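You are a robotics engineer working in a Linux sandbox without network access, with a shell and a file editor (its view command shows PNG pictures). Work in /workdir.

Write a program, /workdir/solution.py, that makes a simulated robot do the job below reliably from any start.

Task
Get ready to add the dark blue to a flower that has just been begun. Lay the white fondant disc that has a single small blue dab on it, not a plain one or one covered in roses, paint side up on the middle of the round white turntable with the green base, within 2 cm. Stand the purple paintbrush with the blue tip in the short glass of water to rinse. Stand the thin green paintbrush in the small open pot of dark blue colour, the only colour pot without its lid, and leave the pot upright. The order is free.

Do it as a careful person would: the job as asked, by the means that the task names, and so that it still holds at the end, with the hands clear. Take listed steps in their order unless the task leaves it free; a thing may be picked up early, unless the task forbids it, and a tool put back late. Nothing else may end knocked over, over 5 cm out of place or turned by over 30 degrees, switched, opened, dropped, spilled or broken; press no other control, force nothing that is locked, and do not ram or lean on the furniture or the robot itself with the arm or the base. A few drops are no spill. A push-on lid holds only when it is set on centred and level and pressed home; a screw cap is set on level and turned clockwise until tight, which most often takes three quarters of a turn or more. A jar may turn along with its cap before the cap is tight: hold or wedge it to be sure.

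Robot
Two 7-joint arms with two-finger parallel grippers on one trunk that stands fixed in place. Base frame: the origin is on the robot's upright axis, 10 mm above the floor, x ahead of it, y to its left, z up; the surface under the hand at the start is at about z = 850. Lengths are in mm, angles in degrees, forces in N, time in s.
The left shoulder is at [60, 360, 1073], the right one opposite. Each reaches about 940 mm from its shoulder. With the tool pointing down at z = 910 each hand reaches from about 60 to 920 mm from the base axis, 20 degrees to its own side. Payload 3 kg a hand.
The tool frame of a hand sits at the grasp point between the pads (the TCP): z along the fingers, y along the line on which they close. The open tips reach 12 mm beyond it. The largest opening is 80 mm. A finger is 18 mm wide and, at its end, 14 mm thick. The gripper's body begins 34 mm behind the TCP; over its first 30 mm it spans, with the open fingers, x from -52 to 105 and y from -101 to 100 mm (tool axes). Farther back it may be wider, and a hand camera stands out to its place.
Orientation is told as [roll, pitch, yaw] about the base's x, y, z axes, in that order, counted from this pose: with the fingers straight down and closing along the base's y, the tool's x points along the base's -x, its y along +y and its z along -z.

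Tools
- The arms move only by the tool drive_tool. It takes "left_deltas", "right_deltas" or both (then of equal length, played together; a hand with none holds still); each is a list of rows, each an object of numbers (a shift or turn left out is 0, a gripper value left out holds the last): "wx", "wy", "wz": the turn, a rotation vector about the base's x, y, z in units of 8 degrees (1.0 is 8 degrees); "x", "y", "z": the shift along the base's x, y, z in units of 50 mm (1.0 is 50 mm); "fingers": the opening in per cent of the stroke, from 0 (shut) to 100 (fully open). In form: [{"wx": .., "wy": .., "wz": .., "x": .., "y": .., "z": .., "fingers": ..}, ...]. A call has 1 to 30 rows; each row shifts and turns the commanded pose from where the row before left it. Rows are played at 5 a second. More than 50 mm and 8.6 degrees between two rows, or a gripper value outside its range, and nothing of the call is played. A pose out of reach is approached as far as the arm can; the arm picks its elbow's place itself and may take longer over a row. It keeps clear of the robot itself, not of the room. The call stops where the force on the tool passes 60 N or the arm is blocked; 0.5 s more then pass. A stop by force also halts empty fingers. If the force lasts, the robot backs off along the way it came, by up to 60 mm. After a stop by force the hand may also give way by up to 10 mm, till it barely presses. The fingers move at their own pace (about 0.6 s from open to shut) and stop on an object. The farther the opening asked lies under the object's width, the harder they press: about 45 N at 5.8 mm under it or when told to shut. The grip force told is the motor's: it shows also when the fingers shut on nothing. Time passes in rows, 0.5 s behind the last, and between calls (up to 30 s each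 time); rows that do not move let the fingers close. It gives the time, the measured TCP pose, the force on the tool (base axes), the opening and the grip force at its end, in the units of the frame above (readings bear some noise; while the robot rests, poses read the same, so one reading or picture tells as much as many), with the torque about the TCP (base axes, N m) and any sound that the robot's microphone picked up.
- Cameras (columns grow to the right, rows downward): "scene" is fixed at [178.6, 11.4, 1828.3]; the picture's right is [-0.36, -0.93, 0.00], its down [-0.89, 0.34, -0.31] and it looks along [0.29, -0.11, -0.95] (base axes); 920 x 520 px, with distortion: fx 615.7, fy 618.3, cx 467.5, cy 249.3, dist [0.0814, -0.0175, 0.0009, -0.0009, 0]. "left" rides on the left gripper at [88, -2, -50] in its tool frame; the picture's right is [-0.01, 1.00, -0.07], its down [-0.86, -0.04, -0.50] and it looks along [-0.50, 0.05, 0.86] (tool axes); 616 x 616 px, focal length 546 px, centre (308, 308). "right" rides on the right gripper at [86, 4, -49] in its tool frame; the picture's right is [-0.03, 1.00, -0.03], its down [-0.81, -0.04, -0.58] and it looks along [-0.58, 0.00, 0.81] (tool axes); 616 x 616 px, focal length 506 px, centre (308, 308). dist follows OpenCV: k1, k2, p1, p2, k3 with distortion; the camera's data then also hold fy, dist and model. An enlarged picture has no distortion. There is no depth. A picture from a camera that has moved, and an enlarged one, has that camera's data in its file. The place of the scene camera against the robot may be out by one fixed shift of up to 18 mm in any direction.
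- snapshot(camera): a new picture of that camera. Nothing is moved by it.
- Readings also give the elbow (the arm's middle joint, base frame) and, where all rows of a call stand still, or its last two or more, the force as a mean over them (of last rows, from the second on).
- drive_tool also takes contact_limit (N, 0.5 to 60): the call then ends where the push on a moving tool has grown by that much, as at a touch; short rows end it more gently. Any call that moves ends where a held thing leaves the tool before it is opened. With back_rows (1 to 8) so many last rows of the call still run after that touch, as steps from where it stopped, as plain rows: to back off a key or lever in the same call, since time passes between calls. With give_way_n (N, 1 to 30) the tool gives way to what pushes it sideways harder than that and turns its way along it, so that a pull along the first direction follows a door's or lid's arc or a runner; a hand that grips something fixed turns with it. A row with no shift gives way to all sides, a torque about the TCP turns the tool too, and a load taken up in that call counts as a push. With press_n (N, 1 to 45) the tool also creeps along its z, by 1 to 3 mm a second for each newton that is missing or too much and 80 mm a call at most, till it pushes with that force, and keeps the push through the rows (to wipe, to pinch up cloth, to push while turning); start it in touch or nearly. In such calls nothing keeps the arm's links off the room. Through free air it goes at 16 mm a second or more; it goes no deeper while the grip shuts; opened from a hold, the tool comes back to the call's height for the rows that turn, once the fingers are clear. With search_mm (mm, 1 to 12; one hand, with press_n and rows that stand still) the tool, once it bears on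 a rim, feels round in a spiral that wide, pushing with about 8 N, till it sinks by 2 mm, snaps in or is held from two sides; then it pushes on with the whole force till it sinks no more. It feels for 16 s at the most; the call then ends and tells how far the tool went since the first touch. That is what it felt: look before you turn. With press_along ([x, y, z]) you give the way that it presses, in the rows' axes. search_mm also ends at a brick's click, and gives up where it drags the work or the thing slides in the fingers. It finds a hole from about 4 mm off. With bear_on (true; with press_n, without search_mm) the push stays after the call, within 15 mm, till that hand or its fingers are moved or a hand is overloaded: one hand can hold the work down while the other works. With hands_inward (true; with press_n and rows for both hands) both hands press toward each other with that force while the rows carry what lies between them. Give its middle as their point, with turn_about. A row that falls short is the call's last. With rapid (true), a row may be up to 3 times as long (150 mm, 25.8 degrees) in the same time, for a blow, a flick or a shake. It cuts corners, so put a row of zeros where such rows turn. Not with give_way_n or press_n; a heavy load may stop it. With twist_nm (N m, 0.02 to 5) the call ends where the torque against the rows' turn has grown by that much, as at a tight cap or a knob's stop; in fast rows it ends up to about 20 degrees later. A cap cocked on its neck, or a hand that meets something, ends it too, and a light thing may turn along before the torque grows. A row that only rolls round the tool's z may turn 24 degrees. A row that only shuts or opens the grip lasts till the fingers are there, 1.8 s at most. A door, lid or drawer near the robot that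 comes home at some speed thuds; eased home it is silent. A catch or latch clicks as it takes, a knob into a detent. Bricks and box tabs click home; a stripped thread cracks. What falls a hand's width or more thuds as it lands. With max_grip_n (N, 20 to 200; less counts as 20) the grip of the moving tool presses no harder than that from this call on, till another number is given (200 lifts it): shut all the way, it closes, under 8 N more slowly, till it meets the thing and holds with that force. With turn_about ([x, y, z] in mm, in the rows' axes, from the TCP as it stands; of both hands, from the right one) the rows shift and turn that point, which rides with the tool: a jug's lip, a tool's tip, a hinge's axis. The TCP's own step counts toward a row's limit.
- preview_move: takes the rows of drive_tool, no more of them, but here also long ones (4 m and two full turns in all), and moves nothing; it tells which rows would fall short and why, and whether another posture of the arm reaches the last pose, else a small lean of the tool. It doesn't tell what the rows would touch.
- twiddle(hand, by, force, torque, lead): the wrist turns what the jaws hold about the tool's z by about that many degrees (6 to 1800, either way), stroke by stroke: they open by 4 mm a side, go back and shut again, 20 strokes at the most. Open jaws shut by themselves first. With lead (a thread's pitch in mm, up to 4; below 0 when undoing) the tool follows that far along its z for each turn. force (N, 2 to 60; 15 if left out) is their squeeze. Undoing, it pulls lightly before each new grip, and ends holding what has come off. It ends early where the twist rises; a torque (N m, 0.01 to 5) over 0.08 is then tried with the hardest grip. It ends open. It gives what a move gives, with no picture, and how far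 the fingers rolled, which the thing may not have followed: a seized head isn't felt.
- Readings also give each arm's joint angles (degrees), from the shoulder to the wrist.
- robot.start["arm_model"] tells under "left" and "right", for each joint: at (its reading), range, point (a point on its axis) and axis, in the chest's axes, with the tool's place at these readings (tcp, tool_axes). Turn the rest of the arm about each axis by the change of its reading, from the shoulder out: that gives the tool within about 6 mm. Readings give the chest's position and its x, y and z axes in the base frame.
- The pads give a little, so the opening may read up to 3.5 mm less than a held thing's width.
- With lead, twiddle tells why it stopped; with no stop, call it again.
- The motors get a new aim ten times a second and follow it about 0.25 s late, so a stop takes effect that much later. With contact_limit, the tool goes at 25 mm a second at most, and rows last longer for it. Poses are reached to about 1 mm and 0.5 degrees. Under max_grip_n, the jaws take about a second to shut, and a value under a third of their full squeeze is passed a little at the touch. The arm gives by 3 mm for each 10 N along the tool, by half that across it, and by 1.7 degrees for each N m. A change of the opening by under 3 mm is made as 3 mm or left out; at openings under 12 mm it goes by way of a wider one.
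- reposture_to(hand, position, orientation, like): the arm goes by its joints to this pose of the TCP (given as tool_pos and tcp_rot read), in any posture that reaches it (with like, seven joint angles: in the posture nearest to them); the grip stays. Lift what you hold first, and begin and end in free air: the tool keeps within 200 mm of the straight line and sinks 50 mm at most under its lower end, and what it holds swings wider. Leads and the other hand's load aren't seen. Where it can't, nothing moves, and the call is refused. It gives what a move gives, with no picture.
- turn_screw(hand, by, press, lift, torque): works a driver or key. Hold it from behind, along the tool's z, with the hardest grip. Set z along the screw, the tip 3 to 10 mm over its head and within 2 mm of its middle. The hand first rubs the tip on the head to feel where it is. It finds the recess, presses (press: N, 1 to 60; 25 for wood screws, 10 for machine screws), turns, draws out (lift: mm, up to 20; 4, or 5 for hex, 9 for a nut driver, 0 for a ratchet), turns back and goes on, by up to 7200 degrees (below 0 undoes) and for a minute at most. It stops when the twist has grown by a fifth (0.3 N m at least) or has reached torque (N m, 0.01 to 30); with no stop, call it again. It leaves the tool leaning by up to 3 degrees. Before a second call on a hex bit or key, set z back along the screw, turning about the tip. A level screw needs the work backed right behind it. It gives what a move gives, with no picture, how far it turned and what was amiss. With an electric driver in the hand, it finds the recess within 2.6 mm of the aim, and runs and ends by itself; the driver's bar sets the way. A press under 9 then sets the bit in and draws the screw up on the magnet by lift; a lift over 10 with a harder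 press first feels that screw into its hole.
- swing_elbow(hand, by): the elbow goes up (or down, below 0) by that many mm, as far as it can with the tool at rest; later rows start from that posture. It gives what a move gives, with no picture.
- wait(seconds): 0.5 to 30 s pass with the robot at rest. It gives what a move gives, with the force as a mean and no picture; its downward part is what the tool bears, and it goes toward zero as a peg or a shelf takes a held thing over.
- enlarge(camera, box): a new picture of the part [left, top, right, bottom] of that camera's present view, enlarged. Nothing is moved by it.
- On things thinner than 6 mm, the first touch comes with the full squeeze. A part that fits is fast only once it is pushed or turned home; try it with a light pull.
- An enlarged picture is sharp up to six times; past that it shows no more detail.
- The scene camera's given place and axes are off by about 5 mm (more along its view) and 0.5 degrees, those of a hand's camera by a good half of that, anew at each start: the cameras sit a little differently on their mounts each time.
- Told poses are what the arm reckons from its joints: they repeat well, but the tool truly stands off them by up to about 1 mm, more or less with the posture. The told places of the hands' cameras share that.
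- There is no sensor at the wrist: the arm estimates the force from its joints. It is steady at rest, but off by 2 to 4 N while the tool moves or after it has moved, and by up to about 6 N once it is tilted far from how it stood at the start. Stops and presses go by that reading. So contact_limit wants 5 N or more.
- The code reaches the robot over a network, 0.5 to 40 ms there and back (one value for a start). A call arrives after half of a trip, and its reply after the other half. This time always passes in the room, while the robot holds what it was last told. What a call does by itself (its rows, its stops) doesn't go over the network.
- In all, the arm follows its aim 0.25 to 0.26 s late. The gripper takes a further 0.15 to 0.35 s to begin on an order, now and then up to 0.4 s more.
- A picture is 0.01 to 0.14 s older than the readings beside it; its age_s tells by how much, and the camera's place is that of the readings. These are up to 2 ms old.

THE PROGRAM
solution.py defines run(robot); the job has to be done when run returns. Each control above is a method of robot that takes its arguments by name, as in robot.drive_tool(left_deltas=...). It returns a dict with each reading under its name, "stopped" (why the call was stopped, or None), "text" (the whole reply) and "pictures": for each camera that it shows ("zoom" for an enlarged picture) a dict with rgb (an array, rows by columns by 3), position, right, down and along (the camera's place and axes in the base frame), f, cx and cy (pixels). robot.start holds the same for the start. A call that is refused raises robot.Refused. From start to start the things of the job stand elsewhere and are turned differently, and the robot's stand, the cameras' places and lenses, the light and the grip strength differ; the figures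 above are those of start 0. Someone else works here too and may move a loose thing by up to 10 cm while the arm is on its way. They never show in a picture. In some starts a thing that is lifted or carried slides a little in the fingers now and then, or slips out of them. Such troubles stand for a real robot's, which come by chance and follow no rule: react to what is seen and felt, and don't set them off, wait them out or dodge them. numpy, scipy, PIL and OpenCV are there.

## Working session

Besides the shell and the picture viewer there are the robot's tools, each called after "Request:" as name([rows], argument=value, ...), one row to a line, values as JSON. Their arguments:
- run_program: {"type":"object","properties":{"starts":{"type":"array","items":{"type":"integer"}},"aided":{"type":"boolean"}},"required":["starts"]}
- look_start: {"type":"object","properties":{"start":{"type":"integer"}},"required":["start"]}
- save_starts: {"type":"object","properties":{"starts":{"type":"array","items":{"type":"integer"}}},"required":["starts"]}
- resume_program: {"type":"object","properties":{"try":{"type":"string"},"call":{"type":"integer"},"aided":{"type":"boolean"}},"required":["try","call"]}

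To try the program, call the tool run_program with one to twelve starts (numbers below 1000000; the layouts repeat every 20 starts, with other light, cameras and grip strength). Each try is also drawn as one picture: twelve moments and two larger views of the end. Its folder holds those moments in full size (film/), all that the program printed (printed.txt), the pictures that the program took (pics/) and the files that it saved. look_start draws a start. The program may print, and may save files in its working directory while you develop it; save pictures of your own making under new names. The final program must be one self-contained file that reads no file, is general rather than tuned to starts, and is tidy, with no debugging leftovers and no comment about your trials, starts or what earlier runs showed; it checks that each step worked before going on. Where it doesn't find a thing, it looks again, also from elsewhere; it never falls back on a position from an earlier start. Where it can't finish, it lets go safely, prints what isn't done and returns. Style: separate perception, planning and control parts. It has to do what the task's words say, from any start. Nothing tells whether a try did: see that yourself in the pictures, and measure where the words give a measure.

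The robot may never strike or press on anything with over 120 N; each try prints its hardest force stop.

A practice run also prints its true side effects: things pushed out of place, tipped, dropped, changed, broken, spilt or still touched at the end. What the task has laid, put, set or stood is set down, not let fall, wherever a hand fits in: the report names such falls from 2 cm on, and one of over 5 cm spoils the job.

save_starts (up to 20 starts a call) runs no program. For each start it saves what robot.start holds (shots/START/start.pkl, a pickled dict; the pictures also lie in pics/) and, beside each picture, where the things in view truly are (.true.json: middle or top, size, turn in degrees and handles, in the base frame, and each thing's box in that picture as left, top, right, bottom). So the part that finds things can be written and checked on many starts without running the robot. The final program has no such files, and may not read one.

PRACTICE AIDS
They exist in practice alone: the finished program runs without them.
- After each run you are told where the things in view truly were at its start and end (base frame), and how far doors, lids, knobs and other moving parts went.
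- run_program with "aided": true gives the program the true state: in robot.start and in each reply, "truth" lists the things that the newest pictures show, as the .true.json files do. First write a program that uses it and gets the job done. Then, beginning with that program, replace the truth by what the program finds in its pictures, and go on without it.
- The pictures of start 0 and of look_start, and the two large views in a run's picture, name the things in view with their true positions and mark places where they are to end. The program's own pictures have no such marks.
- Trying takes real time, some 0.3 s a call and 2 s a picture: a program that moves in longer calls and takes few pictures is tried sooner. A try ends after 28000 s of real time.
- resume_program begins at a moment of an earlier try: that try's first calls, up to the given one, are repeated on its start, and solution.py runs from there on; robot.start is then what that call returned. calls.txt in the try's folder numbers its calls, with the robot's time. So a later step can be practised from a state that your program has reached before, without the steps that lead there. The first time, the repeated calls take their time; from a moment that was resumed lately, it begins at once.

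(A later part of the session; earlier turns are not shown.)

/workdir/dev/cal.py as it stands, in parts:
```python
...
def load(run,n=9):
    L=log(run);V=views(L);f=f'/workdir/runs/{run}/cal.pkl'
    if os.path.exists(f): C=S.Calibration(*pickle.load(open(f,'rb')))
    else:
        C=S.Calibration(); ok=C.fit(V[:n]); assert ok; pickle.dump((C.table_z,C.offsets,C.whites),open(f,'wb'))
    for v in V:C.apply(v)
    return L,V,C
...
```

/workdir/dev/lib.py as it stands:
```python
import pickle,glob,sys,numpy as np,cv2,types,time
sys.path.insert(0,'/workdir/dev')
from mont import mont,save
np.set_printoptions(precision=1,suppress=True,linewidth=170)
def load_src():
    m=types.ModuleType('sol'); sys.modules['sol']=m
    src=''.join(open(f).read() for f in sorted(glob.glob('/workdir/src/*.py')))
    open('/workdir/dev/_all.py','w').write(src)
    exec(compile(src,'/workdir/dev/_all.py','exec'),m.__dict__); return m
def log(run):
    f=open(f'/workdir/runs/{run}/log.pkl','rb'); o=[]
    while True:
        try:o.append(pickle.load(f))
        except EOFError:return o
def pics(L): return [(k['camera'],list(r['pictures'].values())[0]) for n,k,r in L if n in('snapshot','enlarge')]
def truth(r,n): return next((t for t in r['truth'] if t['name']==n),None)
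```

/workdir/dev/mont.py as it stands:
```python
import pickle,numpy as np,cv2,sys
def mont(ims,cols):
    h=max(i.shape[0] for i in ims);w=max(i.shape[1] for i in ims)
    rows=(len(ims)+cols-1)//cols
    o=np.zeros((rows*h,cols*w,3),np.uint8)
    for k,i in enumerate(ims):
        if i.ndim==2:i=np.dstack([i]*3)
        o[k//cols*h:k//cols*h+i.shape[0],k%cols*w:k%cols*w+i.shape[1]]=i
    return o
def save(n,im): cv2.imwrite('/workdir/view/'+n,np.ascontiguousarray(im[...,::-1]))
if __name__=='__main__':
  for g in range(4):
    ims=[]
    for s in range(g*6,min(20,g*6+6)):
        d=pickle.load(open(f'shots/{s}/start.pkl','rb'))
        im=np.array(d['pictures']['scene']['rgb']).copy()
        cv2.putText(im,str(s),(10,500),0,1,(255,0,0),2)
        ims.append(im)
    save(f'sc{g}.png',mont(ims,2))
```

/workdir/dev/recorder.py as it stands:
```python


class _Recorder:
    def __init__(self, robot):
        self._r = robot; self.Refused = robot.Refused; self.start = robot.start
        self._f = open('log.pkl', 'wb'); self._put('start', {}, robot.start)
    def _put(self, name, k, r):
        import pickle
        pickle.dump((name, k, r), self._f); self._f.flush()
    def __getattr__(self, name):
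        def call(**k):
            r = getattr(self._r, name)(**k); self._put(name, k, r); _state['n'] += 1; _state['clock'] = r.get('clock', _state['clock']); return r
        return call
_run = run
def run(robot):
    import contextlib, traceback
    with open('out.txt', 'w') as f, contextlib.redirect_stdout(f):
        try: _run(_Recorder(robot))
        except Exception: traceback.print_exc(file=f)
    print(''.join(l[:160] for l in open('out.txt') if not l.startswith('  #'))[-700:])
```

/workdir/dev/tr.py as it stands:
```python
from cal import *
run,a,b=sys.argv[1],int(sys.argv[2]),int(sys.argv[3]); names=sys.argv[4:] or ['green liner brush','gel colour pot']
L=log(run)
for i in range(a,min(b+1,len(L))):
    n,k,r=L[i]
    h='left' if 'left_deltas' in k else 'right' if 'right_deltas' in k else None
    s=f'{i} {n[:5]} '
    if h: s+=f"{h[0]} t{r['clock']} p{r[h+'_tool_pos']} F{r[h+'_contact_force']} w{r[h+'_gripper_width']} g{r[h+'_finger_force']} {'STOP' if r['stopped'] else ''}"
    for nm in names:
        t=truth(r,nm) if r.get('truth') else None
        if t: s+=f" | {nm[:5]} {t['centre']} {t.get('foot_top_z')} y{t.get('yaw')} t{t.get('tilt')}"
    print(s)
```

```bash
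cd /workdir/dev && python3 tr.py 013_start9 31 50 'part-painted topper' | grep -v snaps; python3 tr.py 013_start10 31 50 'part-painted topper' | grep -v snaps;  python3 - <<'E'
from cal import *
for s in (9,10):
    L=log(f'013_start{s}')
    for i,(n,k,r) in enumerate(L):
        if n=='drive_tool':
            h='left' if 'left_deltas' in k else 'right'
            if r[h+'_gripper_width']>50 and r[h+'_finger_force']>8: print(s,i,k[h+'_deltas'][:1],r[h+'_gripper_width'],r[h+'_finger_force'],r['stopped'])
L,V,C=load('013_start7')
ims=[np.clip(v.rgb-4,0,255).astype(np.uint8)[:400,150:500] for v in V if v.call in (99,101,169,208)]
save('a.png',mont(ims,4))
E
```

```text
31 drive r t71.5 p[625.5, 19.6, 881.9] F[0.0, 0.1, 2.4] w80.0 g0.0  | part- [625.0, 20.0, 872.0] [869.0, 874.0] y-83.0 t0
33 drive r t72.9 p[625.4, 19.6, 881.8] F[0.0, 0.1, 1.8] w66.1 g3.4  | part- [626.0, 20.0, 872.0] [869.0, 874.0] y-83.0 t0
34 drive r t73.6 p[625.4, 19.7, 881.8] F[0.1, 0.4, 1.8] w66.1 g3.1  | part- [626.0, 20.0, 872.0] [869.0, 874.0] y-83.0 t0
35 drive r t74.7 p[625.4, 19.7, 881.9] F[0.1, 0.3, 2.0] w77.0 g0.2  | part- [626.0, 20.0, 872.0] [869.0, 874.0] y-83.0 t0
36 drive r t76.7 p[625.4, 19.6, 881.8] F[0.0, 0.5, 2.0] w67.0 g1.3  | part- [626.0, 20.0, 872.0] [869.0, 874.0] y-83.0 t0
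37 drive r t77.9 p[625.4, 19.7, 881.8] F[0.1, 0.3, 2.1] w63.6 g2.9  | part- [626.0, 20.0, 872.0] [869.0, 874.0] y-84.0 t0
38 drive r t78.7 p[625.4, 19.6, 881.8] F[0.0, 0.3, 1.8] w76.0 g0.1  | part- [626.0, 20.0, 872.0] [869.0, 874.0] y-84.0 t0
39 drive r t79.6 p[625.3, 19.6, 881.8] F[-0.2, 0.4, 1.9] w65.8 g4.0  | part- [626.0, 20.0, 872.0] [869.0, 874.0] y-84.0 t0
40 drive r t80.3 p[625.4, 19.6, 881.8] F[-0.1, 0.3, 1.8] w65.8 g4.1  | part- [626.0, 20.0, 872.0] [869.0, 874.0] y-84.0 t0
41 drive r t82.0 p[625.5, 19.6, 901.9] F[0.7, 0.0, -1.7] w65.8 g3.2  | part- [626.0, 20.0, 892.0] [889.0, 894.0] y-84.0 t0
42 drive r t83.3 p[625.3, 19.6, 969.1] F[1.0, 0.8, -0.8] w64.6 g0.0 STOP | part- [631.0, 18.0, 872.0] [869.0, 874.0] y-78.0 t0
43 drive r t84.6 p[625.6, 19.6, 984.2] F[0.9, -0.2, -1.8] w64.6 g0.1  | part- [631.0, 18.0, 872.0] [869.0, 874.0] y-78.0 t0
44 drive r t87.7 p[613.9, 19.2, 1055.7] F[0.8, -0.1, 0.4] w64.6 g0.0  | part- [631.0, 18.0, 872.0] [869.0, 874.0] y-78.0 t0
46 drive r t89.8 p[613.9, 19.1, 1055.7] F[0.6, 0.0, 0.5] w79.6 g0.0  | part- [631.0, 18.0, 872.0] [869.0, 874.0] y-78.0 t0
47 drive r t92.3 p[631.0, 17.3, 936.9] F[0.7, -0.9, 0.7] w79.6 g0.0  | part- [631.0, 18.0, 872.0] [869.0, 874.0] y-78.0 t0
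49 drive r t95.1 p[631.5, 17.3, 895.4] F[0.1, 0.6, 1.7] w79.6 g0.0  | part- [631.0, 18.0, 872.0] [869.0, 874.0] y-78.0 t0
31 drive r t71.1 p[454.4, -66.0, 864.9] F[0.6, 1.6, 2.4] w80.0 g0.1  | part- [454.0, -67.0, 855.0] [853.0, 857.0] y155.0 t0
33 drive r t72.2 p[454.4, -66.0, 864.9] F[0.6, 1.5, 2.3] w68.0 g0.1  | part- [454.0, -67.0, 855.0] [853.0, 857.0] y155.0 t0
34 drive r t72.9 p[454.4, -66.0, 864.9] F[0.5, 1.4, 2.3] w68.0 g0.1  | part- [454.0, -67.0, 855.0] [853.0, 857.0] y155.0 t0
35 drive r t73.8 p[454.4, -66.0, 864.9] F[0.5, 1.4, 2.3] w76.0 g0.0  | part- [454.0, -67.0, 855.0] [853.0, 857.0] y155.0 t0
36 drive r t75.0 p[454.4, -66.0, 864.9] F[0.6, 1.3, 2.4] w62.5 g27.8 STOP | part- [454.0, -67.0, 855.0] [853.0, 857.0] y155.0 t0
37 drive r t76.5 p[454.5, -66.0, 865.0] F[-0.1, 1.2, 3.5] w63.2 g29.5  | part- [454.0, -67.0, 855.0] [853.0, 857.0] y155.0 t0
38 drive r t78.2 p[454.5, -66.2, 885.0] F[-0.1, 0.3, -0.6] w65.8 g0.1  | part- [454.0, -66.0, 855.0] [853.0, 857.0] y156.0 t0
39 drive r t80.5 p[453.9, -66.2, 966.8] F[1.4, 0.5, -1.7] w65.8 g0.2  | part- [454.0, -66.0, 855.0] [853.0, 857.0] y156.0 t0
40 drive r t83.5 p[454.8, -62.3, 1041.2] F[-0.1, 0.0, -0.9] w65.8 g0.0  | part- [454.0, -66.0, 855.0] [853.0, 857.0] y156.0 t0
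42 drive r t85.3 p[454.9, -62.3, 1041.3] F[-0.2, 0.1, -1.0] w79.8 g0.0  | part- [454.0, -66.0, 855.0] [853.0, 857.0] y156.0 t0
43 drive r t87.8 p[454.8, -66.4, 919.1] F[1.1, 0.3, 1.1] w79.8 g0.0  | part- [454.0, -66.0, 855.0] [853.0, 857.0] y156.0 t0
45 drive r t90.5 p[453.9, -66.7, 877.8] F[0.4, 1.0, 2.5] w79.8 g0.2  | part- [454.0, -66.0, 855.0] [853.0, 857.0] y156.0 t0
47 drive r t92.7 p[453.7, -65.8, 867.4] F[0.9, 0.2, 1.2] w79.8 g0.0  | part- [454.0, -66.0, 855.0] [853.0, 857.0] y156.0 t0
48 drive r t94.9 p[453.6, -66.0, 864.9] F[1.2, 1.2, 2.5] w79.8 g0.0 STOP | part- [454.0, -66.0, 855.0] [853.0, 857.0] y156.0 t0
49 drive r t95.6 p[453.7, -65.9, 864.9] F[1.2, 0.9, 2.1] w79.8 g0.2  | part- [454.0, -66.0, 855.0] [853.0, 857.0] y156.0 t0
9 61 [{'fingers': 79.875}] 61.6 23.6 stopped in row 1 (right hand): the held thing left the tool; the commanded pose is now the measured one
10 36 [{'fingers': 81.875}] 62.5 27.8 stopped in row 1 (right hand): the held thing left the tool; the commanded pose is now the measured one
10 37 [{}] 63.2 29.5 None
10 54 [{'fingers': 81.875}] 62.5 27.8 stopped in row 1 (right hand): the held thing left the tool; the commanded pose is now the measured one
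```

View /workdir/view/a.png

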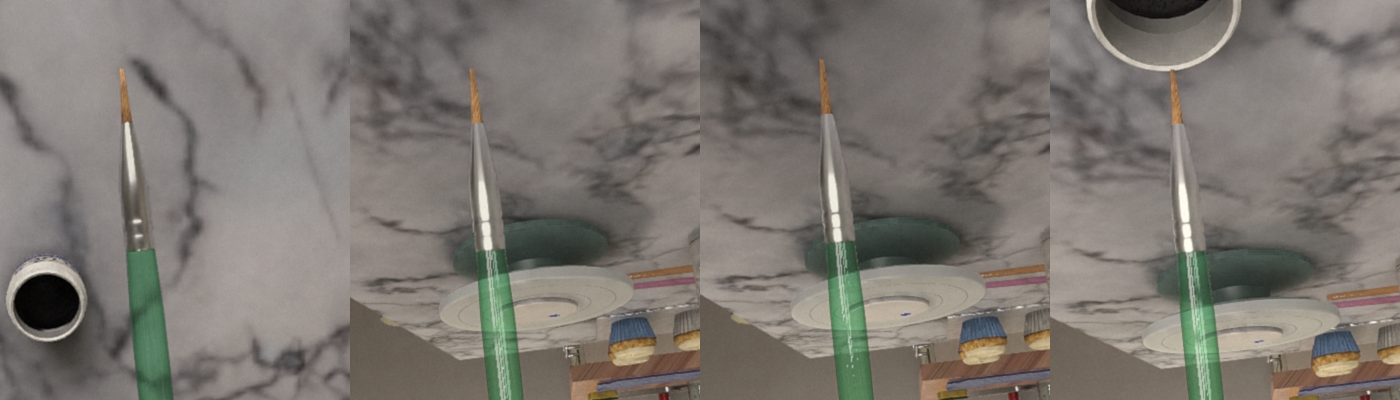

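```bash
cd /workdir/dev && cat > grips.py <<'E'
from lib import *
import os
for d in sorted(sum((glob.glob(f'/workdir/runs/{a}*') for a in sys.argv[1:]),[])):
    run=d.split('/')[-1]
    if not os.path.exists(d+'/log.pkl'): continue
    L=log(run);o=[];size=None;on=0;pc=0
    for i,(n,k,r) in enumerate(L):
        t=truth(r,'part-painted topper') if r.get('truth') else None
        if t and not size:size=t['size']
        if n=='drive_tool':
            h='left' if 'left_deltas' in k else 'right'
            f=[round(x['fingers']*.8,1) for x in k[h+'_deltas'] if 'fingers' in x]
            w,g=r[h+'_gripper_width'],r[h+'_finger_force']
            if f and 55<f[-1]<79:on=3
            if on:
                o.append(f"{'#%d>%s'%(i,f[-1]) if f else ''}({w},{g}{'!' if r['stopped'] else ''} {r['clock']-pc:.1f}s)");on-=1
        pc=r.get('clock',pc)
    if o:print(run[:3]+run[9:],size and size[:2],*o[:26])
E
python3 grips.py 007 008 012 013; ls ../runs | tr '\n' ' '
```

```text
0070 [68.0, 70.0] #34>71.3(71.0,0.0 1.8s) #35>66.8(65.4,3.8 1.9s) (65.4,4.0 1.7s) (65.4,3.9 5.8s)
0081 [68.0, 70.0] #33>71.3(71.0,0.0 1.6s) #34>66.8(67.2,0.4 6.1s) #35>69.0(70.2,0.1 1.3s) #36>64.5(64.8,2.6 1.7s) #37>67.8(67.8,0.0 1.3s) #38>63.3(64.0,3.6 1.5s) (64.0,3.8 1.7s) (64.0,4.0 5.2s)
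0082 [68.0, 70.0] #34>71.3(71.0,0.1 1.8s) #35>66.8(65.7,7.4! 1.2s) (65.7,6.8 1.7s) (65.7,7.6 4.2s)
0083 [68.0, 70.0] #33>71.3(71.0,0.1 1.5s) #34>66.8(66.3,4.8! 1.1s) (66.3,4.9 1.7s) (66.4,4.6 5.7s)
0084 [68.0, 70.0] #43>71.3(70.9,0.1 1.6s) #44>66.8(67.0,0.6 1.5s) #45>69.1(69.8,0.0 1.3s) #46>64.6(64.8,6.9! 1.4s) (64.4,6.6 1.7s) (64.4,6.2 6.2s)
0085 [68.0, 70.0] #33>71.3(71.1,0.1 1.6s) #34>66.8(66.9,0.1 2.1s) #35>68.8(69.9,0.0 1.3s) #36>64.3(62.7,3.2 1.6s) #37>67.9(67.5,0.0 1.5s) #38>63.5(62.1,4.2! 1.1s) (62.1,4.5 1.7s) (62.1,4.4 6.2s)
0086 [68.0, 70.0] #33>71.3(71.0,0.0 1.7s) #34>66.8(64.6,8.0! 1.1s) (67.5,0.0 1.7s) (67.5,0.0 2.3s) #58>71.3(71.5,0.0 1.5s) #59>66.8(67.2,3.3 1.5s) #60>70.5(70.2,0.0 1.3s) #61>66.0(64.6,12.5! 1.3s) (64.6,12.9 1.7s) (64.6,11.6 4.5s)
01217 [68.0, 70.0] #33>67.5(67.6,3.7 1.0s) (67.6,3.2! 0.5s) #35>76.6(76.6,0.1 0.9s) #36>66.6(67.8,3.3 1.1s) (67.8,3.8 0.8s) (67.8,3.5 1.7s)
0122 [68.0, 70.0] #34>67.5(66.6,4.4! 1.2s) (66.6,5.1 0.7s) (66.6,4.5 1.8s)
0123 [68.0, 70.0] #41>67.5(68.0,0.1 0.9s) (68.0,0.1 0.7s) #43>75.5(76.0,0.1 0.9s) #44>65.5(64.5,4.3 1.1s) (64.5,3.8 0.7s) (64.4,3.7 1.7s)
0124 [68.0, 70.0] #41>67.5(66.6,5.3 0.9s) (66.6,5.3 0.8s) (66.6,5.7 1.7s)
0125 [68.0, 70.0] #33>67.5(68.1,0.1 1.1s) (68.1,0.0 0.7s) #35>75.5(75.9,0.0 0.9s) #36>65.5(64.8,3.6! 1.2s) (64.8,4.4 0.7s) (64.8,4.1 1.8s)
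0126 [68.0, 70.0] #33>67.5(66.1,3.9 1.4s) (66.1,4.3 0.7s) (66.1,4.2 1.7s)
01310 [68.0, 70.0] #33>67.5(68.0,0.1 1.1s) (68.0,0.1 0.7s) #35>75.5(76.0,0.0 0.9s) #36>65.5(62.5,27.8! 1.2s) (63.2,29.5 1.5s) (65.8,0.1 1.7s) #51>67.5(67.9,0.0 1.1s) (67.9,0.0 0.8s) #53>75.5(75.8,0.0 1.1s) #54>65.5(62.5,27.8! 1.2s) (66.0,2.9 1.2s) #56>74.5(74.1,0.0 1.1s) #57>64.5(65.4,5.5 1.1s) (65.5,6.0 0.7s) (65.5,6.1 1.8s)
01311 [68.0, 70.0] #33>67.5(66.4,2.5 1.1s) (66.4,2.9 0.8s) #35>76.5(76.4,0.2 0.9s) #36>66.5(66.9,1.6 1.1s) (66.9,2.2 0.7s) #38>75.0(75.0,0.1 1.1s) #39>65.0(65.8,3.8 1.0s) (65.8,3.3 0.7s) #41>74.2(73.9,0.1 0.9s) #42>64.2(65.2,5.2 0.9s) (65.2,5.5 0.7s) (65.2,5.2 1.7s)
01312 [68.0, 70.0] #34>67.5(66.0,4.7 1.3s) (66.0,4.2 0.7s) (66.0,4.3 1.7s)
0134 [68.0, 70.0] #33>67.5(68.0,0.3 1.0s) (68.0,0.3 0.7s) #35>75.5(76.0,0.0 0.9s) #36>65.5(65.2,6.3! 1.1s) (65.2,6.2 0.7s) (65.2,6.2 1.8s)
0135 [68.0, 70.0] #33>67.5(68.1,0.3 1.0s) (68.1,0.1 0.8s) #35>75.5(75.9,0.1 0.9s) #36>65.5(64.8,4.3! 1.1s) (64.8,4.2 0.8s) (64.8,4.3 1.7s)
0137 [68.0, 70.0] #33>67.5(67.0,4.3! 1.1s) (67.0,4.3 0.8s) (67.0,4.0 1.7s)
0139 [68.0, 70.0] #33>67.5(66.1,3.4 1.4s) (66.1,3.1 0.7s) #35>76.5(77.0,0.2 1.1s) #36>66.5(67.0,1.3 2.0s) (63.6,2.9 1.2s) #38>75.5(76.0,0.1 0.8s) #39>65.5(65.8,4.0 0.9s) (65.8,4.1 0.7s) (65.8,3.2 1.7s) #55>67.5(67.6,0.4 1.0s) (67.6,0.4 0.7s) #57>75.5(75.6,0.0 1.1s) #58>65.5(66.2,2.0 1.1s) (66.2,1.8 0.8s) #60>73.9(74.2,0.1 0.9s) #61>63.9(61.6,23.6! 1.6s) (64.1,1.5 1.3s) #63>72.2(72.2,0.0 1.1s) #64>62.2(63.5,6.9 0.9s) (63.4,6.6 0.8s) (63.4,6.0 1.7s)
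002_start0 003_start1 004_start1 004_start14 004_start2 004_start8 005_start23 005_start26 005_start29 005_start31 005_start35 005_start37 006_start0 007_start0 008_start1 008_start2 008_start3 008_start4 008_start5 008_start6 009_start2 010_start2 010_start22 010_start42 011_start3 011_start4 011_start43 011_start63 012_start17 012_start2 012_start3 012_start4 012_start5 012_start6 013_start10 013_start11 013_start12 013_start4 013_start5 013_start7 013_start8 013_start9 
```

```bash
cd /workdir/runs && ls 002_start0 003_start1 004_start1; for d in 002_start0 003_start1 004_start1 004_start14 004_start2 004_start8; do echo == $d; grep -v "^$" $d/printed.txt | cut -c1-130 | head -24; done | head -130
```

```text
002_start0:
calls.txt
film
film.png
pics
printed.txt
snap00.pkl
snap01.pkl
snap02.pkl
snap03.pkl
snap04.pkl
snap05.pkl
snap06.pkl
snap07.pkl
snap08.pkl
solution.py

003_start1:
calls.txt
film
film.png
pics
printed.txt
snap00.pkl
snap01.pkl
snap02.pkl
snap03.pkl
snap04.pkl
snap05.pkl
snap06.pkl
snap07.pkl
snap08.pkl
snap09.pkl
snap10.pkl
snap11.pkl
snap12.pkl
snap13.pkl
snap14.pkl
snap15.pkl
snap16.pkl
snap17.pkl
snap18.pkl
snap19.pkl
snap20.pkl
solution.py

004_start1:
calls.txt
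film
film.png
pics
printed.txt
snap00.pkl
snap01.pkl
snap02.pkl
snap03.pkl
snap04.pkl
snap05.pkl
solution.py
== 002_start0
dict_keys(['stopped', 'text', 'clock', 'left_tool_pos', 'left_tcp_rot', 'left_contact_force', 'left_moment', 'left_gripper_width',
clock: 1.3
left_tool_pos: [601.3, 147.5, 1201.1]
left_tcp_rot: [0.0, 0.0, 0.0]
left_contact_force: [0.5, 1.1, -0.7]
left_moment: [-0.16, 0.14, 0.02]
left_gripper_width: 80.0
left_finger_force: 0.0
left_joint angles: [16.8, 3.5, 4.8, 95.1, -0.3, 81.5, 21.7]
left_elbow: [155.0, 323.9, 1383.0]
right_tool_pos: [471.3, -287.7, 1173.9]
right_tcp_rot: [0.0, 0.1, 0.1]
right_contact_force: [-0.1, 0.2, -0.4]
right_moment: [-0.01, 0.02, -0.02]
right_gripper_width: 80.0
right_finger_force: 0.0
right_joint angles: [4.6, -25.8, 4.5, 129.7, 2.0, 76.2, 8.0]
right_elbow: [-3.9, -359.1, 1392.9]
left joints allow a turn about the tool's z of: [230.0, -90.0]
chest position: [-0.1, -0.1, 1073.0]
chest axes: [[1.0, 0.0, 0.0], [0.0, 1.0, 0.0], [0.0, 0.0, 1.0]]
{'stopped': None, 'text': 'left hand would fall short: row 1 (row 1: the arm is stretched; short by 349.0 mm and 0.0 degrees; no c
{'stopped': None, 'text': 'every row is in reach', 'every row is in reach': '', 'truth': [{'name': 'part-painted topper', 'centre'
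left 2.5 [519.4, 170.3, 1100.6] [0.0, -0.1, 0.0] [16.9, -9.9, 5.2, 125.5, 1.0, 64.4, 21.7] F [0.2, 0.5, -1.0] w 80.0 0.0
== 003_start1
left 1.8 [449.6, 399.9, 1149.8] [-0.3, -0.1, -0.1] [4.8, -30.7, -9.0, 136.9, -4.4, 73.5, -1.9] F [-0.4, 0.1, -1.0] w 79.9 0.1
right 5.0 [529.2, 23.7, 1015.1] [0.1, 0.1, -20.0] [17.8, 14.0, 22.9, 110.0, -6.3, 57.2, 63.6] F [1.9, 0.3, -0.6] w 79.9 0.0
right 6.9 [528.9, 24.2, 925.5] [0.0, 0.1, -20.0] [19.3, 21.4, 21.0, 114.1, -10.3, 46.3, 66.2] F [2.5, -0.4, -1.4] w 79.9 0.0
right 7.8 [529.0, 24.1, 874.5] [0.0, 0.1, -20.0] [20.7, 26.6, 19.2, 114.7, -12.9, 40.7, 67.9] F [2.1, -0.4, 0.4] w 79.9 0.0
STOP stopped in row 9 (right hand): the force on the tool changed by as much as was asked; the commanded pose now lies on the row'
right 10.2 [529.2, 24.0, 863.6] [0.0, 0.1, -20.1] [21.1, 27.8, 18.7, 114.7, -13.4, 39.6, 68.2] F [1.9, 1.9, -1.0] w 79.9 0.1
right 10.9 [528.9, 24.1, 865.7] [-0.1, -0.6, -20.1] [21.6, 27.5, 18.3, 114.9, -14.1, 39.5, 68.9] F [2.2, 1.7, -1.1] w 79.9 0.1
right 13.4 [528.8, 24.1, 865.5] [-0.1, -0.6, -20.1] [21.6, 27.5, 18.3, 114.9, -14.1, 39.4, 68.9] F [2.1, 1.6, -1.1] w 57.5 18.7
right 15.4 [528.4, 23.9, 995.3] [-0.1, 0.3, -20.0] [19.1, 15.3, 21.5, 111.2, -6.5, 54.9, 63.7] F [0.5, 2.3, -1.6] w 54.3 17.8
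{'name': 'part-painted topper', 'centre': [528.0, 24.0, 984.0], 'size': [68.0, 70.0, 4.0], 'yaw': 60.0, 'tilt': 1, 'foot_top_z': [
right 18.5 [450.4, -328.5, 1002.0] [0.0, -0.1, -19.9] [1.9, -21.9, 2.8, 152.6, 1.3, 49.2, 23.5] F [0.7, 1.2, 0.0] w 54.3 16.7
right 20.1 [450.2, -329.1, 923.4] [-0.1, -0.1, -19.8] [1.6, -11.7, 3.1, 157.0, 1.0, 34.7, 23.7] F [1.8, 1.0, -0.4] w 54.3 17.1
STOP stopped in row 7 (right hand): the force on the tool changed by as much as was asked; the commanded pose now lies on the row'
right 22.1 [450.2, -328.8, 915.6] [0.0, -0.1, -19.8] [1.6, -10.4, 3.2, 157.2, 0.9, 33.1, 23.8] F [0.6, 0.3, 0.6] w 54.3 17.2
right 22.8 [450.4, -328.9, 917.5] [0.4, 0.2, -20.3] [1.7, -10.7, 2.9, 157.1, 1.7, 33.6, 23.5] F [0.9, 1.4, -2.0] w 54.3 17.0
right 24.5 [450.4, -328.9, 917.5] [0.4, 0.2, -20.3] [1.7, -10.7, 2.9, 157.1, 1.7, 33.6, 23.5] F [0.9, 1.4, -1.8] w 79.9 0.1
right 25.6 [449.4, -328.7, 1052.0] [-0.3, 0.0, -19.9] [1.7, -26.4, 2.9, 148.4, 1.2, 58.1, 23.5] F [1.5, 1.4, -1.7] w 79.9 0.0
right 27.5 [665.1, -162.4, 1015.4] [-0.3, 30.0, -57.0] [4.7, 25.3, 6.8, 92.6, 25.4, 75.9, 58.8] F [-0.4, 0.4, -1.1] w 31.6 0.1
right 28.9 [665.1, -162.9, 876.1] [0.4, 30.0, -57.1] [5.2, 35.5, 7.1, 97.7, 27.4, 61.3, 52.1] F [-0.8, -0.3, 0.4] w 31.6 0.0
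STOP stopped in row 8 (right hand): the force on the tool changed by as much as was asked; the commanded pose now lies on the row'
right 31.0 [665.1, -163.1, 866.6] [0.3, 30.0, -57.2] [5.3, 36.4, 7.0, 97.7, 27.4, 60.5, 51.9] F [-0.8, 0.9, 1.3] w 31.6 0.0
right 31.7 [665.0, -162.8, 868.6] [-0.3, 30.1, -56.9] [5.3, 36.5, 7.0, 97.0, 27.0, 61.6, 52.1] F [-0.4, 0.8, 0.7] w 31.6 0.1
right 33.6 [664.9, -162.8, 868.6] [-0.3, 30.1, -56.9] [5.3, 36.5, 7.0, 97.1, 27.0, 61.6, 52.1] F [-0.4, 0.8, 0.9] w 5.7 32.8
right 35.0 [664.7, -163.8, 1048.3] [-0.2, 29.9, -57.1] [4.6, 23.4, 6.7, 90.7, 25.2, 79.3, 60.3] F [-0.1, -0.2, 0.1] w 5.7 33.6
== 004_start1
left 1.8 [449.6, 399.9, 1149.8] [-0.3, -0.1, -0.1] [4.8, -30.7, -9.0, 136.9, -4.4, 73.5, -1.9] F [-0.4, 0.1, -1.0] w 79.9 0.1
right 5.0 [529.2, 23.7, 1015.1] [0.1, 0.1, -20.0] [17.8, 14.0, 22.9, 110.0, -6.3, 57.2, 63.6] F [1.9, 0.3, -0.6] w 79.9 0.0
right 6.9 [528.2, 24.0, 925.1] [0.0, 0.1, -20.0] [19.3, 21.3, 21.0, 114.3, -10.3, 46.2, 66.2] F [3.3, -0.2, -0.8] w 79.9 0.0
right 7.8 [529.1, 24.3, 874.3] [0.0, 0.1, -20.0] [20.7, 26.7, 19.2, 114.7, -12.9, 40.7, 67.9] F [2.1, -0.5, 0.2] w 79.9 0.1
STOP stopped in row 7 (right hand): the force on the tool passed its limit at 60 N (the readings are from after the stop); the com
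right 9.6 [529.2, 24.1, 867.5] [-0.5, -0.3, -20.1] [21.4, 27.5, 18.5, 114.5, -13.8, 40.4, 68.7] F [1.1, 0.9, -2.3] w 79.9 0.1
right 10.3 [529.2, 24.3, 868.5] [0.2, 0.2, -20.1] [20.8, 27.4, 19.0, 114.7, -13.0, 39.9, 67.9] F [2.0, 2.4, -0.5] w 79.9 0.1
right 12.0 [529.3, 24.4, 868.5] [0.2, 0.2, -20.1] [20.8, 27.3, 19.0, 114.7, -13.0, 39.9, 67.9] F [2.0, 2.3, -0.5] w 74.0 0.0
right 13.5 [529.3, 24.4, 868.5] [0.2, 0.2, -20.1] [20.8, 27.3, 19.0, 114.7, -13.0, 39.9, 67.9] F [2.0, 2.3, -0.4] w 69.9 0.1
right 15.0 [529.3, 24.4, 868.5] [0.2, 0.2, -20.1] [20.8, 27.3, 19.0, 114.7, -13.0, 39.9, 67.9] F [1.9, 2.3, -0.4] w 67.0 0.2
right 16.2 [529.1, 24.6, 883.5] [0.2, 0.2, -20.1] [20.5, 25.7, 19.5, 114.7, -12.1, 41.5, 67.4] F [0.6, 2.6, -1.0] w 67.0 0.0
{'name': 'part-painted topper', 'centre': [524.0, -60.0, 854.0], 'size': [68.0, 70.0, 4.0], 'yaw': 60.0, 'tilt': 0, 'foot_top_z': 
right 21.7 [529.2, 24.6, 883.4] [0.2, 0.2, -20.1] [20.5, 25.7, 19.5, 114.7, -12.2, 41.5, 67.4] F [0.7, 2.6, -0.9] w 67.0 0.0
right 27.2 [529.2, 24.6, 883.4] [0.2, 0.2, -20.1] [20.5, 25.7, 19.5, 114.7, -12.2, 41.5, 67.4] F [0.7, 2.6, -1.0] w 67.0 0.1
right 32.7 [529.2, 24.6, 883.4] [0.2, 0.2, -20.1] [20.5, 25.7, 19.5, 114.7, -12.2, 41.5, 67.4] F [0.7, 2.5, -1.1] w 67.0 0.0
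{'name': 'part-painted topper', 'centre': [524.0, -60.0, 854.0], 'size': [68.0, 70.0, 4.0], 'yaw': 60.0, 'tilt': 0, 'foot_top_z': 
right 33.8 [529.3, 24.4, 868.4] [-0.3, 0.0, -20.1] [21.3, 27.4, 18.6, 114.5, -13.4, 40.3, 68.3] F [0.6, -0.3, -1.1] w 67.0 0.0
right 35.5 [529.3, 24.4, 868.4] [-0.2, 0.0, -19.6] [21.2, 27.4, 18.7, 114.5, -13.4, 40.3, 67.9] F [0.5, -0.4, -1.1] w 79.9 0.0
right 36.5 [529.5, 24.3, 929.3] [0.0, -0.2, -20.1] [20.1, 21.0, 20.3, 114.0, -10.1, 46.6, 66.2] F [1.5, 2.4, -2.9] w 79.9 0.0
{'name': 'part-painted topper', 'centre': [524.0, -60.0, 854.0], 'size': [68.0, 70.0, 4.0], 'yaw': 60.0, 'tilt': 0, 'foot_top_z': 
== 004_start14
left 2.0 [449.7, 400.3, 1149.4] [-0.2, -0.1, 0.0] [3.5, -30.6, -7.9, 136.9, -4.0, 73.4, -2.2] F [-1.5, -1.1, 0.7] w 79.9 0.0
right 4.5 [581.4, 38.3, 1019.9] [-0.2, -0.2, -60.1] [25.0, 22.0, 14.3, 96.9, -6.2, 62.1, 101.3] F [-3.0, 2.3, -2.0] w 79.9 0.1
right 5.5 [581.4, 37.6, 930.4] [0.2, -0.1, -59.9] [25.7, 27.8, 13.0, 102.0, -7.9, 50.9, 102.1] F [-3.1, 0.5, -0.3] w 79.9 0.0
right 6.5 [582.7, 38.5, 880.1] [0.2, -0.1, -59.9] [26.5, 32.6, 11.9, 102.5, -9.1, 45.7, 102.8] F [-2.1, 0.6, 1.9] w 79.9 0.1
STOP stopped in row 10 (right hand): the force on the tool changed by as much as was asked; the commanded pose now lies on the row
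right 9.0 [583.2, 38.1, 869.2] [-0.1, 0.2, -59.9] [26.6, 33.8, 11.8, 102.3, -8.9, 45.0, 102.6] F [-2.0, 1.4, 0.9] w 79.9 0.0
right 9.8 [581.8, 38.3, 869.3] [-0.2, 0.3, -59.9] [26.6, 33.7, 11.8, 102.4, -8.8, 45.0, 102.6] F [-0.3, 1.9, 0.2] w 79.9 0.1
right 11.7 [581.9, 37.4, 869.3] [-0.2, 0.3, -60.4] [26.6, 33.5, 11.7, 102.6, -8.7, 44.9, 103.0] F [-1.5, 1.0, -0.3] w 72.9 0.1
right 13.2 [581.9, 37.4, 869.3] [-0.2, 0.3, -60.4] [26.6, 33.5, 11.7, 102.6, -8.7, 44.9, 103.0] F [-1.5, 1.1, -0.4] w 69.9 0.2
right 14.8 [581.9, 37.4, 869.3] [-0.2, 0.3, -60.4] [26.6, 33.5, 11.7, 102.6, -8.7, 44.9, 103.0] F [-1.5, 1.1, -0.3] w 67.7 2.4
right 16.7 [581.9, 37.2, 870.4] [-0.2, 0.3, -60.4] [26.6, 33.4, 11.7, 102.6, -8.7, 45.1, 103.0] F [-3.4, 1.6, 0.2] w 65.5 7.8
right 17.9 [581.6, 37.6, 884.4] [0.1, 0.0, -59.9] [26.6, 31.9, 11.8, 102.8, -8.7, 46.0, 102.7] F [-1.8, 0.8, -1.9] w 65.5 7.0
{'name': 'part-painted topper', 'centre': [581.0, 39.0, 874.0], 'size': [68.0, 70.0, 4.0], 'yaw': -112.0, 'tilt': 1, 'foot_top_z':
right 23.5 [581.6, 37.6, 884.3] [0.2, 0.0, -59.9] [26.6, 31.9, 11.8, 102.8, -8.7, 46.0, 102.7] F [-1.8, 0.9, -1.7] w 65.5 7.5
right 29.0 [581.6, 37.6, 884.3] [0.2, 0.0, -59.9] [26.6, 31.9, 11.8, 102.8, -8.7, 46.0, 102.7] F [-1.8, 0.9, -1.7] w 65.5 7.5
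right 34.5 [581.6, 37.6, 884.3] [0.2, 0.0, -59.9] [26.6, 31.9, 11.8, 102.8, -8.7, 46.0, 102.7] F [-1.8, 0.9, -1.6] w 65.5 7.6
{'name': 'part-painted topper', 'centre': [581.0, 39.0, 874.0], 'size': [68.0, 70.0, 4.0], 'yaw': -112.0, 'tilt': 1, 'foot_top_z':
right 35.7 [582.0, 37.8, 871.3] [0.2, -0.1, -59.9] [26.9, 33.3, 11.5, 102.8, -9.0, 44.6, 102.8] F [-0.8, 0.4, 0.8] w 65.5 7.8
right 37.5 [582.0, 37.8, 871.4] [0.2, -0.1, -59.9] [26.9, 33.3, 11.5, 102.8, -9.1, 44.6, 102.8] F [-0.7, 0.4, 1.0] w 79.5 0.1
right 38.4 [581.9, 36.4, 929.5] [0.0, -0.1, -59.9] [26.3, 27.8, 12.2, 102.0, -7.4, 51.0, 101.7] F [-0.8, 0.5, 0.2] w 79.5 0.1
{'name': 'part-painted topper', 'centre': [582.0, 39.0, 859.0], 'size': [68.0, 70.0, 4.0], 'yaw': -112.0, 'tilt': 0, 'foot_top_z':
== 004_start2
left 1.8 [449.5, 400.2, 1150.4] [-0.1, -0.1, -0.1] [5.7, -30.8, -9.8, 136.8, -5.0, 73.6, -1.4] F [0.9, 0.6, 0.3] w 80.0 0.1
right 3.5 [539.6, -23.6, 1015.7] [-0.2, 0.2, -19.9] [14.7, 10.4, 21.2, 114.4, -4.5, 56.2, 58.0] F [-0.6, -1.5, 0.0] w 80.0 0.1
right 4.7 [539.6, -23.8, 924.1] [0.3, -0.3, -19.8] [16.0, 18.0, 19.5, 119.2, -8.7, 43.7, 60.8] F [0.4, 0.1, 1.1] w 80.0 0.1
right 5.7 [540.8, -24.2, 875.5] [-0.2, -0.2, -20.3] [17.5, 23.5, 17.7, 119.3, -11.6, 38.8, 63.2] F [0.0, -0.7, 0.1] w 80.0 0.1
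STOP stopped in row 8 (right hand): the force on the tool changed by as much as was asked; the commanded pose now lies on the row'
right 7.7 [540.3, -23.7, 864.4] [0.0, 0.1, -20.3] [17.6, 24.8, 17.4, 119.3, -11.8, 37.6, 63.2] F [-0.5, 0.9, 2.1] w 80.0 0.0
right 8.5 [540.5, -23.7, 865.5] [0.0, 0.1, -19.8] [17.5, 24.7, 17.6, 119.3, -11.8, 37.7, 62.7] F [-0.6, 0.7, 1.6] w 80.0 0.1
right 10.4 [540.4, -23.7, 865.6] [0.0, 0.1, -19.8] [17.5, 24.7, 17.6, 119.3, -11.8, 37.8, 62.7] F [-0.6, 0.9, 1.5] w 72.0 0.1
right 12.0 [540.4, -23.7, 865.6] [0.0, 0.1, -19.8] [17.5, 24.7, 17.6, 119.3, -11.8, 37.7, 62.7] F [-0.7, 0.8, 1.5] w 69.1 0.7
right 13.7 [540.4, -23.7, 865.6] [-0.1, 0.1, -19.8] [17.5, 24.7, 17.6, 119.3, -11.8, 37.8, 62.7] F [-0.6, 0.7, 1.6] w 66.8 4.2
right 14.9 [540.3, -23.9, 880.1] [0.0, 0.1, -19.8] [17.2, 22.9, 18.0, 119.3, -10.9, 39.3, 62.1] F [0.2, -0.8, -0.9] w 66.8 4.3
{'name': 'part-painted topper', 'centre': [540.0, -24.0, 869.0], 'size': [68.0, 70.0, 4.0], 'yaw': 171.0, 'tilt': 0, 'foot_top_z':
right 20.5 [540.3, -23.8, 880.2] [0.0, 0.1, -19.8] [17.2, 23.0, 18.0, 119.3, -10.9, 39.3, 62.1] F [0.1, -0.8, -0.9] w 66.8 4.0
right 26.0 [540.3, -23.8, 880.2] [0.0, 0.1, -19.8] [17.2, 23.0, 18.0, 119.3, -10.9, 39.3, 62.1] F [0.1, -1.0, -1.0] w 66.8 4.2
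right 31.6 [540.3, -23.8, 880.2] [0.0, 0.1, -19.8] [17.2, 23.0, 18.0, 119.3, -10.9, 39.3, 62.1] F [-0.1, -0.8, -0.8] w 66.8 4.6
{'name': 'part-painted topper', 'centre': [540.0, -24.0, 869.0], 'size': [68.0, 70.0, 4.0], 'yaw': 171.0, 'tilt': 0, 'foot_top_z':
right 32.8 [540.1, -23.4, 865.1] [0.0, 0.1, -20.3] [17.7, 24.6, 17.4, 119.3, -11.6, 37.7, 63.2] F [-0.1, -0.7, 2.3] w 66.8 3.6
right 34.5 [540.1, -23.4, 865.1] [-0.1, 0.1, -20.3] [17.7, 24.6, 17.4, 119.3, -11.6, 37.7, 63.2] F [-0.1, -0.9, 1.8] w 79.8 0.2
right 35.4 [540.5, -25.1, 925.9] [0.4, 0.0, -19.8] [16.2, 17.8, 19.2, 119.1, -8.0, 44.0, 60.1] F [0.8, -0.2, -2.0] w 79.8 0.0
{'name': 'part-painted topper', 'centre': [539.0, -24.0, 855.0], 'size': [68.0, 70.0, 4.0], 'yaw': 171.0, 'tilt': 0, 'foot_top_z':
== 004_start8
left 1.9 [449.9, 400.1, 1150.5] [-0.1, 0.1, -0.1] [8.3, -30.8, -11.9, 136.6, -6.2, 73.9, -0.3] F [-0.1, -1.4, 0.5] w 80.0 0.1
right 4.1 [557.7, -4.1, 1015.2] [0.0, 0.0, 10.1] [19.2, 14.6, 17.5, 108.6, -5.2, 57.5, 28.9] F [0.6, -0.2, 0.7] w 80.0 0.1
right 5.2 [558.2, -5.2, 924.9] [0.2, 0.0, 10.1] [20.1, 21.7, 16.2, 113.0, -8.0, 46.3, 30.6] F [-1.2, 0.7, 0.7] w 80.0 0.1
right 6.2 [557.7, -5.7, 875.3] [0.2, 0.0, 10.1] [21.0, 26.6, 14.9, 113.8, -10.0, 40.7, 31.9] F [-1.7, 0.7, 0.2] w 80.0 0.1
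STOP stopped in row 7 (right hand): the force on the tool changed by as much as was asked; the commanded pose now lies on the row'
right 8.1 [557.8, -4.8, 865.6] [-0.1, 0.1, 9.7] [21.5, 27.8, 14.5, 113.6, -10.5, 40.0, 32.8] F [-0.8, -0.7, 1.8] w 80.0 0.0
right 8.8 [557.9, -4.8, 866.9] [-0.1, 0.1, 10.2] [21.4, 27.7, 14.6, 113.5, -10.6, 40.2, 32.3] F [0.6, -0.4, 1.3] w 80.0 0.0
right 10.8 [557.9, -4.9, 866.9] [-0.1, 0.1, 10.2] [21.4, 27.7, 14.6, 113.5, -10.6, 40.2, 32.3] F [0.5, -0.4, 1.2] w 72.0 0.2
right 12.3 [557.9, -4.9, 866.9] [-0.1, 0.1, 10.2] [21.4, 27.7, 14.6, 113.5, -10.6, 40.2, 32.3] F [0.5, -0.4, 1.2] w 68.3 0.8
right 13.5 [557.9, -4.9, 866.9] [-0.1, 0.1, 10.2] [21.4, 27.7, 14.6, 113.5, -10.6, 40.1, 32.3] F [0.3, -0.2, 1.3] w 65.8 7.1
right 14.6 [558.0, -5.2, 881.3] [-0.1, 0.1, 10.2] [21.1, 26.1, 14.9, 113.5, -9.9, 41.7, 31.9] F [-0.1, 0.6, 0.7] w 65.8 7.2
{'name': 'part-painted topper', 'centre': [558.0, -5.0, 869.0], 'size': [68.0, 70.0, 4.0], 'yaw': -5.0, 'tilt': 0, 'foot_top_z': [
right 20.2 [557.9, -5.1, 881.1] [-0.1, 0.1, 10.2] [21.1, 26.1, 14.9, 113.5, -10.0, 41.7, 31.9] F [-0.3, 0.5, 0.7] w 65.8 7.1
right 25.7 [557.9, -5.1, 881.1] [-0.1, 0.1, 10.2] [21.1, 26.1, 14.9, 113.5, -10.0, 41.7, 31.9] F [-0.4, 0.6, 0.5] w 65.8 7.2
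right 31.2 [557.9, -5.0, 881.1] [-0.1, 0.1, 10.2] [21.1, 26.1, 14.9, 113.5, -10.0, 41.7, 31.9] F [-0.4, 0.6, 0.6] w 65.8 6.9
```

```bash
cd /workdir/dev && python3 grips.py 011 | cut -c1-900; cat exp_slip.py bexp.sh
```

```text
0113 [68.0, 70.0] #5>67.0(67.0,0.0 1.1s) #7>75.0(75.0,0.1 0.9s) #9>66.0(66.0,0.1 1.1s) #11>74.0(74.0,0.0 1.1s) #13>65.0(65.0,0.1 1.1s) #15>69.5(69.9,0.1 1.1s) #17>65.0(65.0,0.1 0.9s) #19>69.5(69.9,0.1 1.1s) #21>65.0(65.0,0.0 0.9s) #23>22.0(22.0,0.1 1.1s) (22.0,0.1 4.9s) #135>67.5(67.7,0.5 0.9s) #137>75.3(75.7,0.0 1.1s) #139>65.3(64.7,3.0! 1.2s) (64.7,3.6 0.7s) (64.7,4.0 1.3s) #169>67.5(67.9,0.2 0.9s) #171>75.0(74.8,0.2 0.9s) #173>65.0(65.3,2.2 0.9s) #175>73.9(74.4,0.0 0.9s) #177>63.9(64.0,6.5! 1.4s) (64.0,6.0 0.7s) (64.0,6.1 1.3s) #207>67.5(67.9,0.1 1.1s) #209>75.0(74.9,0.0 1.1s) #211>65.0(65.4,2.6 0.9s)
0114 [68.0, 70.0] #5>67.0(67.0,0.1 1.0s) #7>75.0(74.9,0.0 0.9s) #9>66.0(65.9,0.1 1.1s) #11>74.0(74.2,0.1 1.2s) #13>65.0(65.2,0.0 1.1s) #15>69.5(69.8,0.1 1.1s) #17>65.0(65.2,0.0 1.1s) #19>69.5(69.8,0.1 1.1s) #21>65.0(65.2,0.1 0.9s) #23>22.0(22.3,0.1 1.3s) (22.3,0.0 4.9s) #135>67.5(66.2,5.2 1.0s) (66.2,5.5 0.7s) (66.2,5.1 1.4s) #165>67.5(66.2,4.6 0.9s) (66.2,5.3 0.7s) (66.2,5.4 1.4s) #195>67.5(66.2,5.2 1.0s) (66.2,5.4 0.7s) (66.2,5.6 1.4s)
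01143 [68.0, 70.0] #5>67.0(66.9,0.0 1.0s) #7>75.0(75.0,0.1 1.1s) #9>66.0(66.0,0.1 0.9s) #11>74.0(74.1,0.0 1.1s) #13>65.0(65.1,0.1 0.9s) #15>69.5(69.9,0.0 0.9s) #17>65.0(65.1,0.1 1.1s) #19>69.5(69.9,0.1 1.1s) #21>65.0(65.1,0.1 1.1s) #23>22.0(22.3,0.0 1.6s) (22.3,0.1 4.9s) #135>67.5(68.1,0.1 1.1s) #137>75.0(75.0,0.1 0.9s) #139>65.0(65.8,2.9 1.3s) #141>73.7(73.8,0.0 1.1s) #143>63.6(65.1,4.2 1.2s) (65.1,3.8 0.7s) (65.1,4.2 1.3s) #173>67.5(68.1,0.1 0.9s) #175>75.0(75.0,0.1 1.1s) #177>65.0(65.8,2.5 1.1s) #179>74.0(73.8,0.1 1.1s) #181>64.0(65.1,4.3 0.9s) (65.1,3.9 0.7s) (65.1,4.4 1.4s) #211>67.5(68.1,0.0 1.2s)
01163 [68.0, 70.0] #5>67.0(67.0,0.0 1.0s) #7>75.0(75.0,0.2 1.1s) #9>66.0(66.0,0.0 1.0s) #11>74.0(74.0,0.0 0.9s) #13>65.0(65.0,0.1 1.1s) #15>69.5(69.9,0.1 1.1s) #17>65.0(65.0,0.0 1.2s) #19>69.5(69.9,0.1 1.1s) #21>65.0(65.0,0.1 1.3s) #23>22.0(22.1,0.1 1.9s) (22.1,0.0 4.9s) #142>67.5(68.0,0.1 0.9s) #144>75.0(75.0,0.1 1.1s) #146>65.0(66.2,4.7 0.9s) (66.2,4.3 0.8s) (66.2,4.4 1.3s) #176>67.5(68.0,0.1 1.2s) #178>75.0(75.0,0.1 0.9s) #180>65.0(66.3,4.5 1.1s) (66.3,4.0 0.8s) (66.3,5.0 1.3s)

def T(J,n): return next((t for t in J.rig.reading['truth'] if t['name']==n),None)
def run(robot):
    J=Job(robot);P=J.planner;R=J.rig
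    for hand in ('right','left'):J.use(hand)
    def see():
        J.travel(P.rest('left'))
        R.reading['truth']=robot.snapshot(camera='scene')['truth']+robot.snapshot(camera='left')['truth']
    def op(w,say=True):
        t=R.reading['clock'];s=R.drive('left',[{'fingers':w/.8}]);a=(R.opening('left'),round(R.reading['clock']-t,1));R.reading=robot.wait(seconds=.6)
        if say:print(f"{w}>{a}>{R.opening('left')},{R.grip_force('left')}N{'!' if s else ''}",end=' ')
    see();z=J.layout.table_z=T(J,'green liner brush')['foot_top_z'][0]
    print('  #',end='')
    for w in (67,75,66,74,65,69.5,65,69.5,65):op(w)
    print()
    def carry(name,g,tilts):
        print('  #',name[:5],end=' ');prev=None
        top=g.shifted(150*UP)
        for p in [g,g.shifted(20*UP),top]+[Pose(top.origin+[0,dy,0],turn(top.axes[:,1]*a)@top.axes) for a,dy in tilts]+[top,g.shifted(12*UP)]:
            try:J.move(p,speed=100)
            except Trouble as e:print(str(e)[:70],end=' ')
            robot.snapshot(camera='left')
            t=T(J,name);c=J.pose.to_local(t['centre']) if t else np.ones(3)*99
            if prev is None or np.linalg.norm(c-prev)>1.4:print(f"#{_state['n']}{c.round(0).tolist()}t{t and t['tilt']} w{R.opening('left')},{R.grip_force('left')}",end='; ');prev=c
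            if np.linalg.norm(c)>70:print('LOST');return False
        with suppress(Trouble):R.touch_down('left',g.origin[2])
        R.nudge_up('left',.5);print();return True
    for i in range(3):
        t=T(J,'green liner brush');u=-heading(t['yaw']);b=Brush(GREEN_BRUSH,at_height(t['centre'],z+3.7)+u*38,u)
        g=grasp_pose(b.point(92),z,bearing(-b.way),30)
        op(22,0);J.travel(g.shifted(30*UP));J.move(g.shifted(3*UP),speed=20);R.touch_down('left',g.origin[2]);R.nudge_up('left',.4);op(0,0)
        carry('green liner brush',J.pose,[(0,-100),(0,0),(-35,-100),(-70,0),(-70,-100)]);op(22,0);see()
    for i in range(3):
        d=T(J,'part-painted topper');g=grasp_pose(np.array(d['centre']),z,-30,0)
        op(80,0);J.travel(g.shifted(30*UP));J.move(g.shifted(12*UP),speed=20)
        d=T(J,'part-painted topper')
        if not d or level_gap(d['centre'],g.origin)>3:see();continue
        J.move(g.shifted(3*UP),speed=20);R.touch_down('left',g.origin[2]);R.nudge_up('left',.4)
        w=67.5;print('  #',end='')
        for j in range(4):
            op(round(w,1))
            if R.grip_force('left')>3.4:break
            w-=(5-R.grip_force('left'))/2;op(w+10,0)
        carry('part-painted topper',J.pose,[(0,100),(0,0)]);op(80,0);see()
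cd /workdir; cat src/*.py dev/$1 > solution.py; printf "\n_state={'n':0,'clock':0}\n" >> solution.py; cat dev/recorder.py >> solution.py
```

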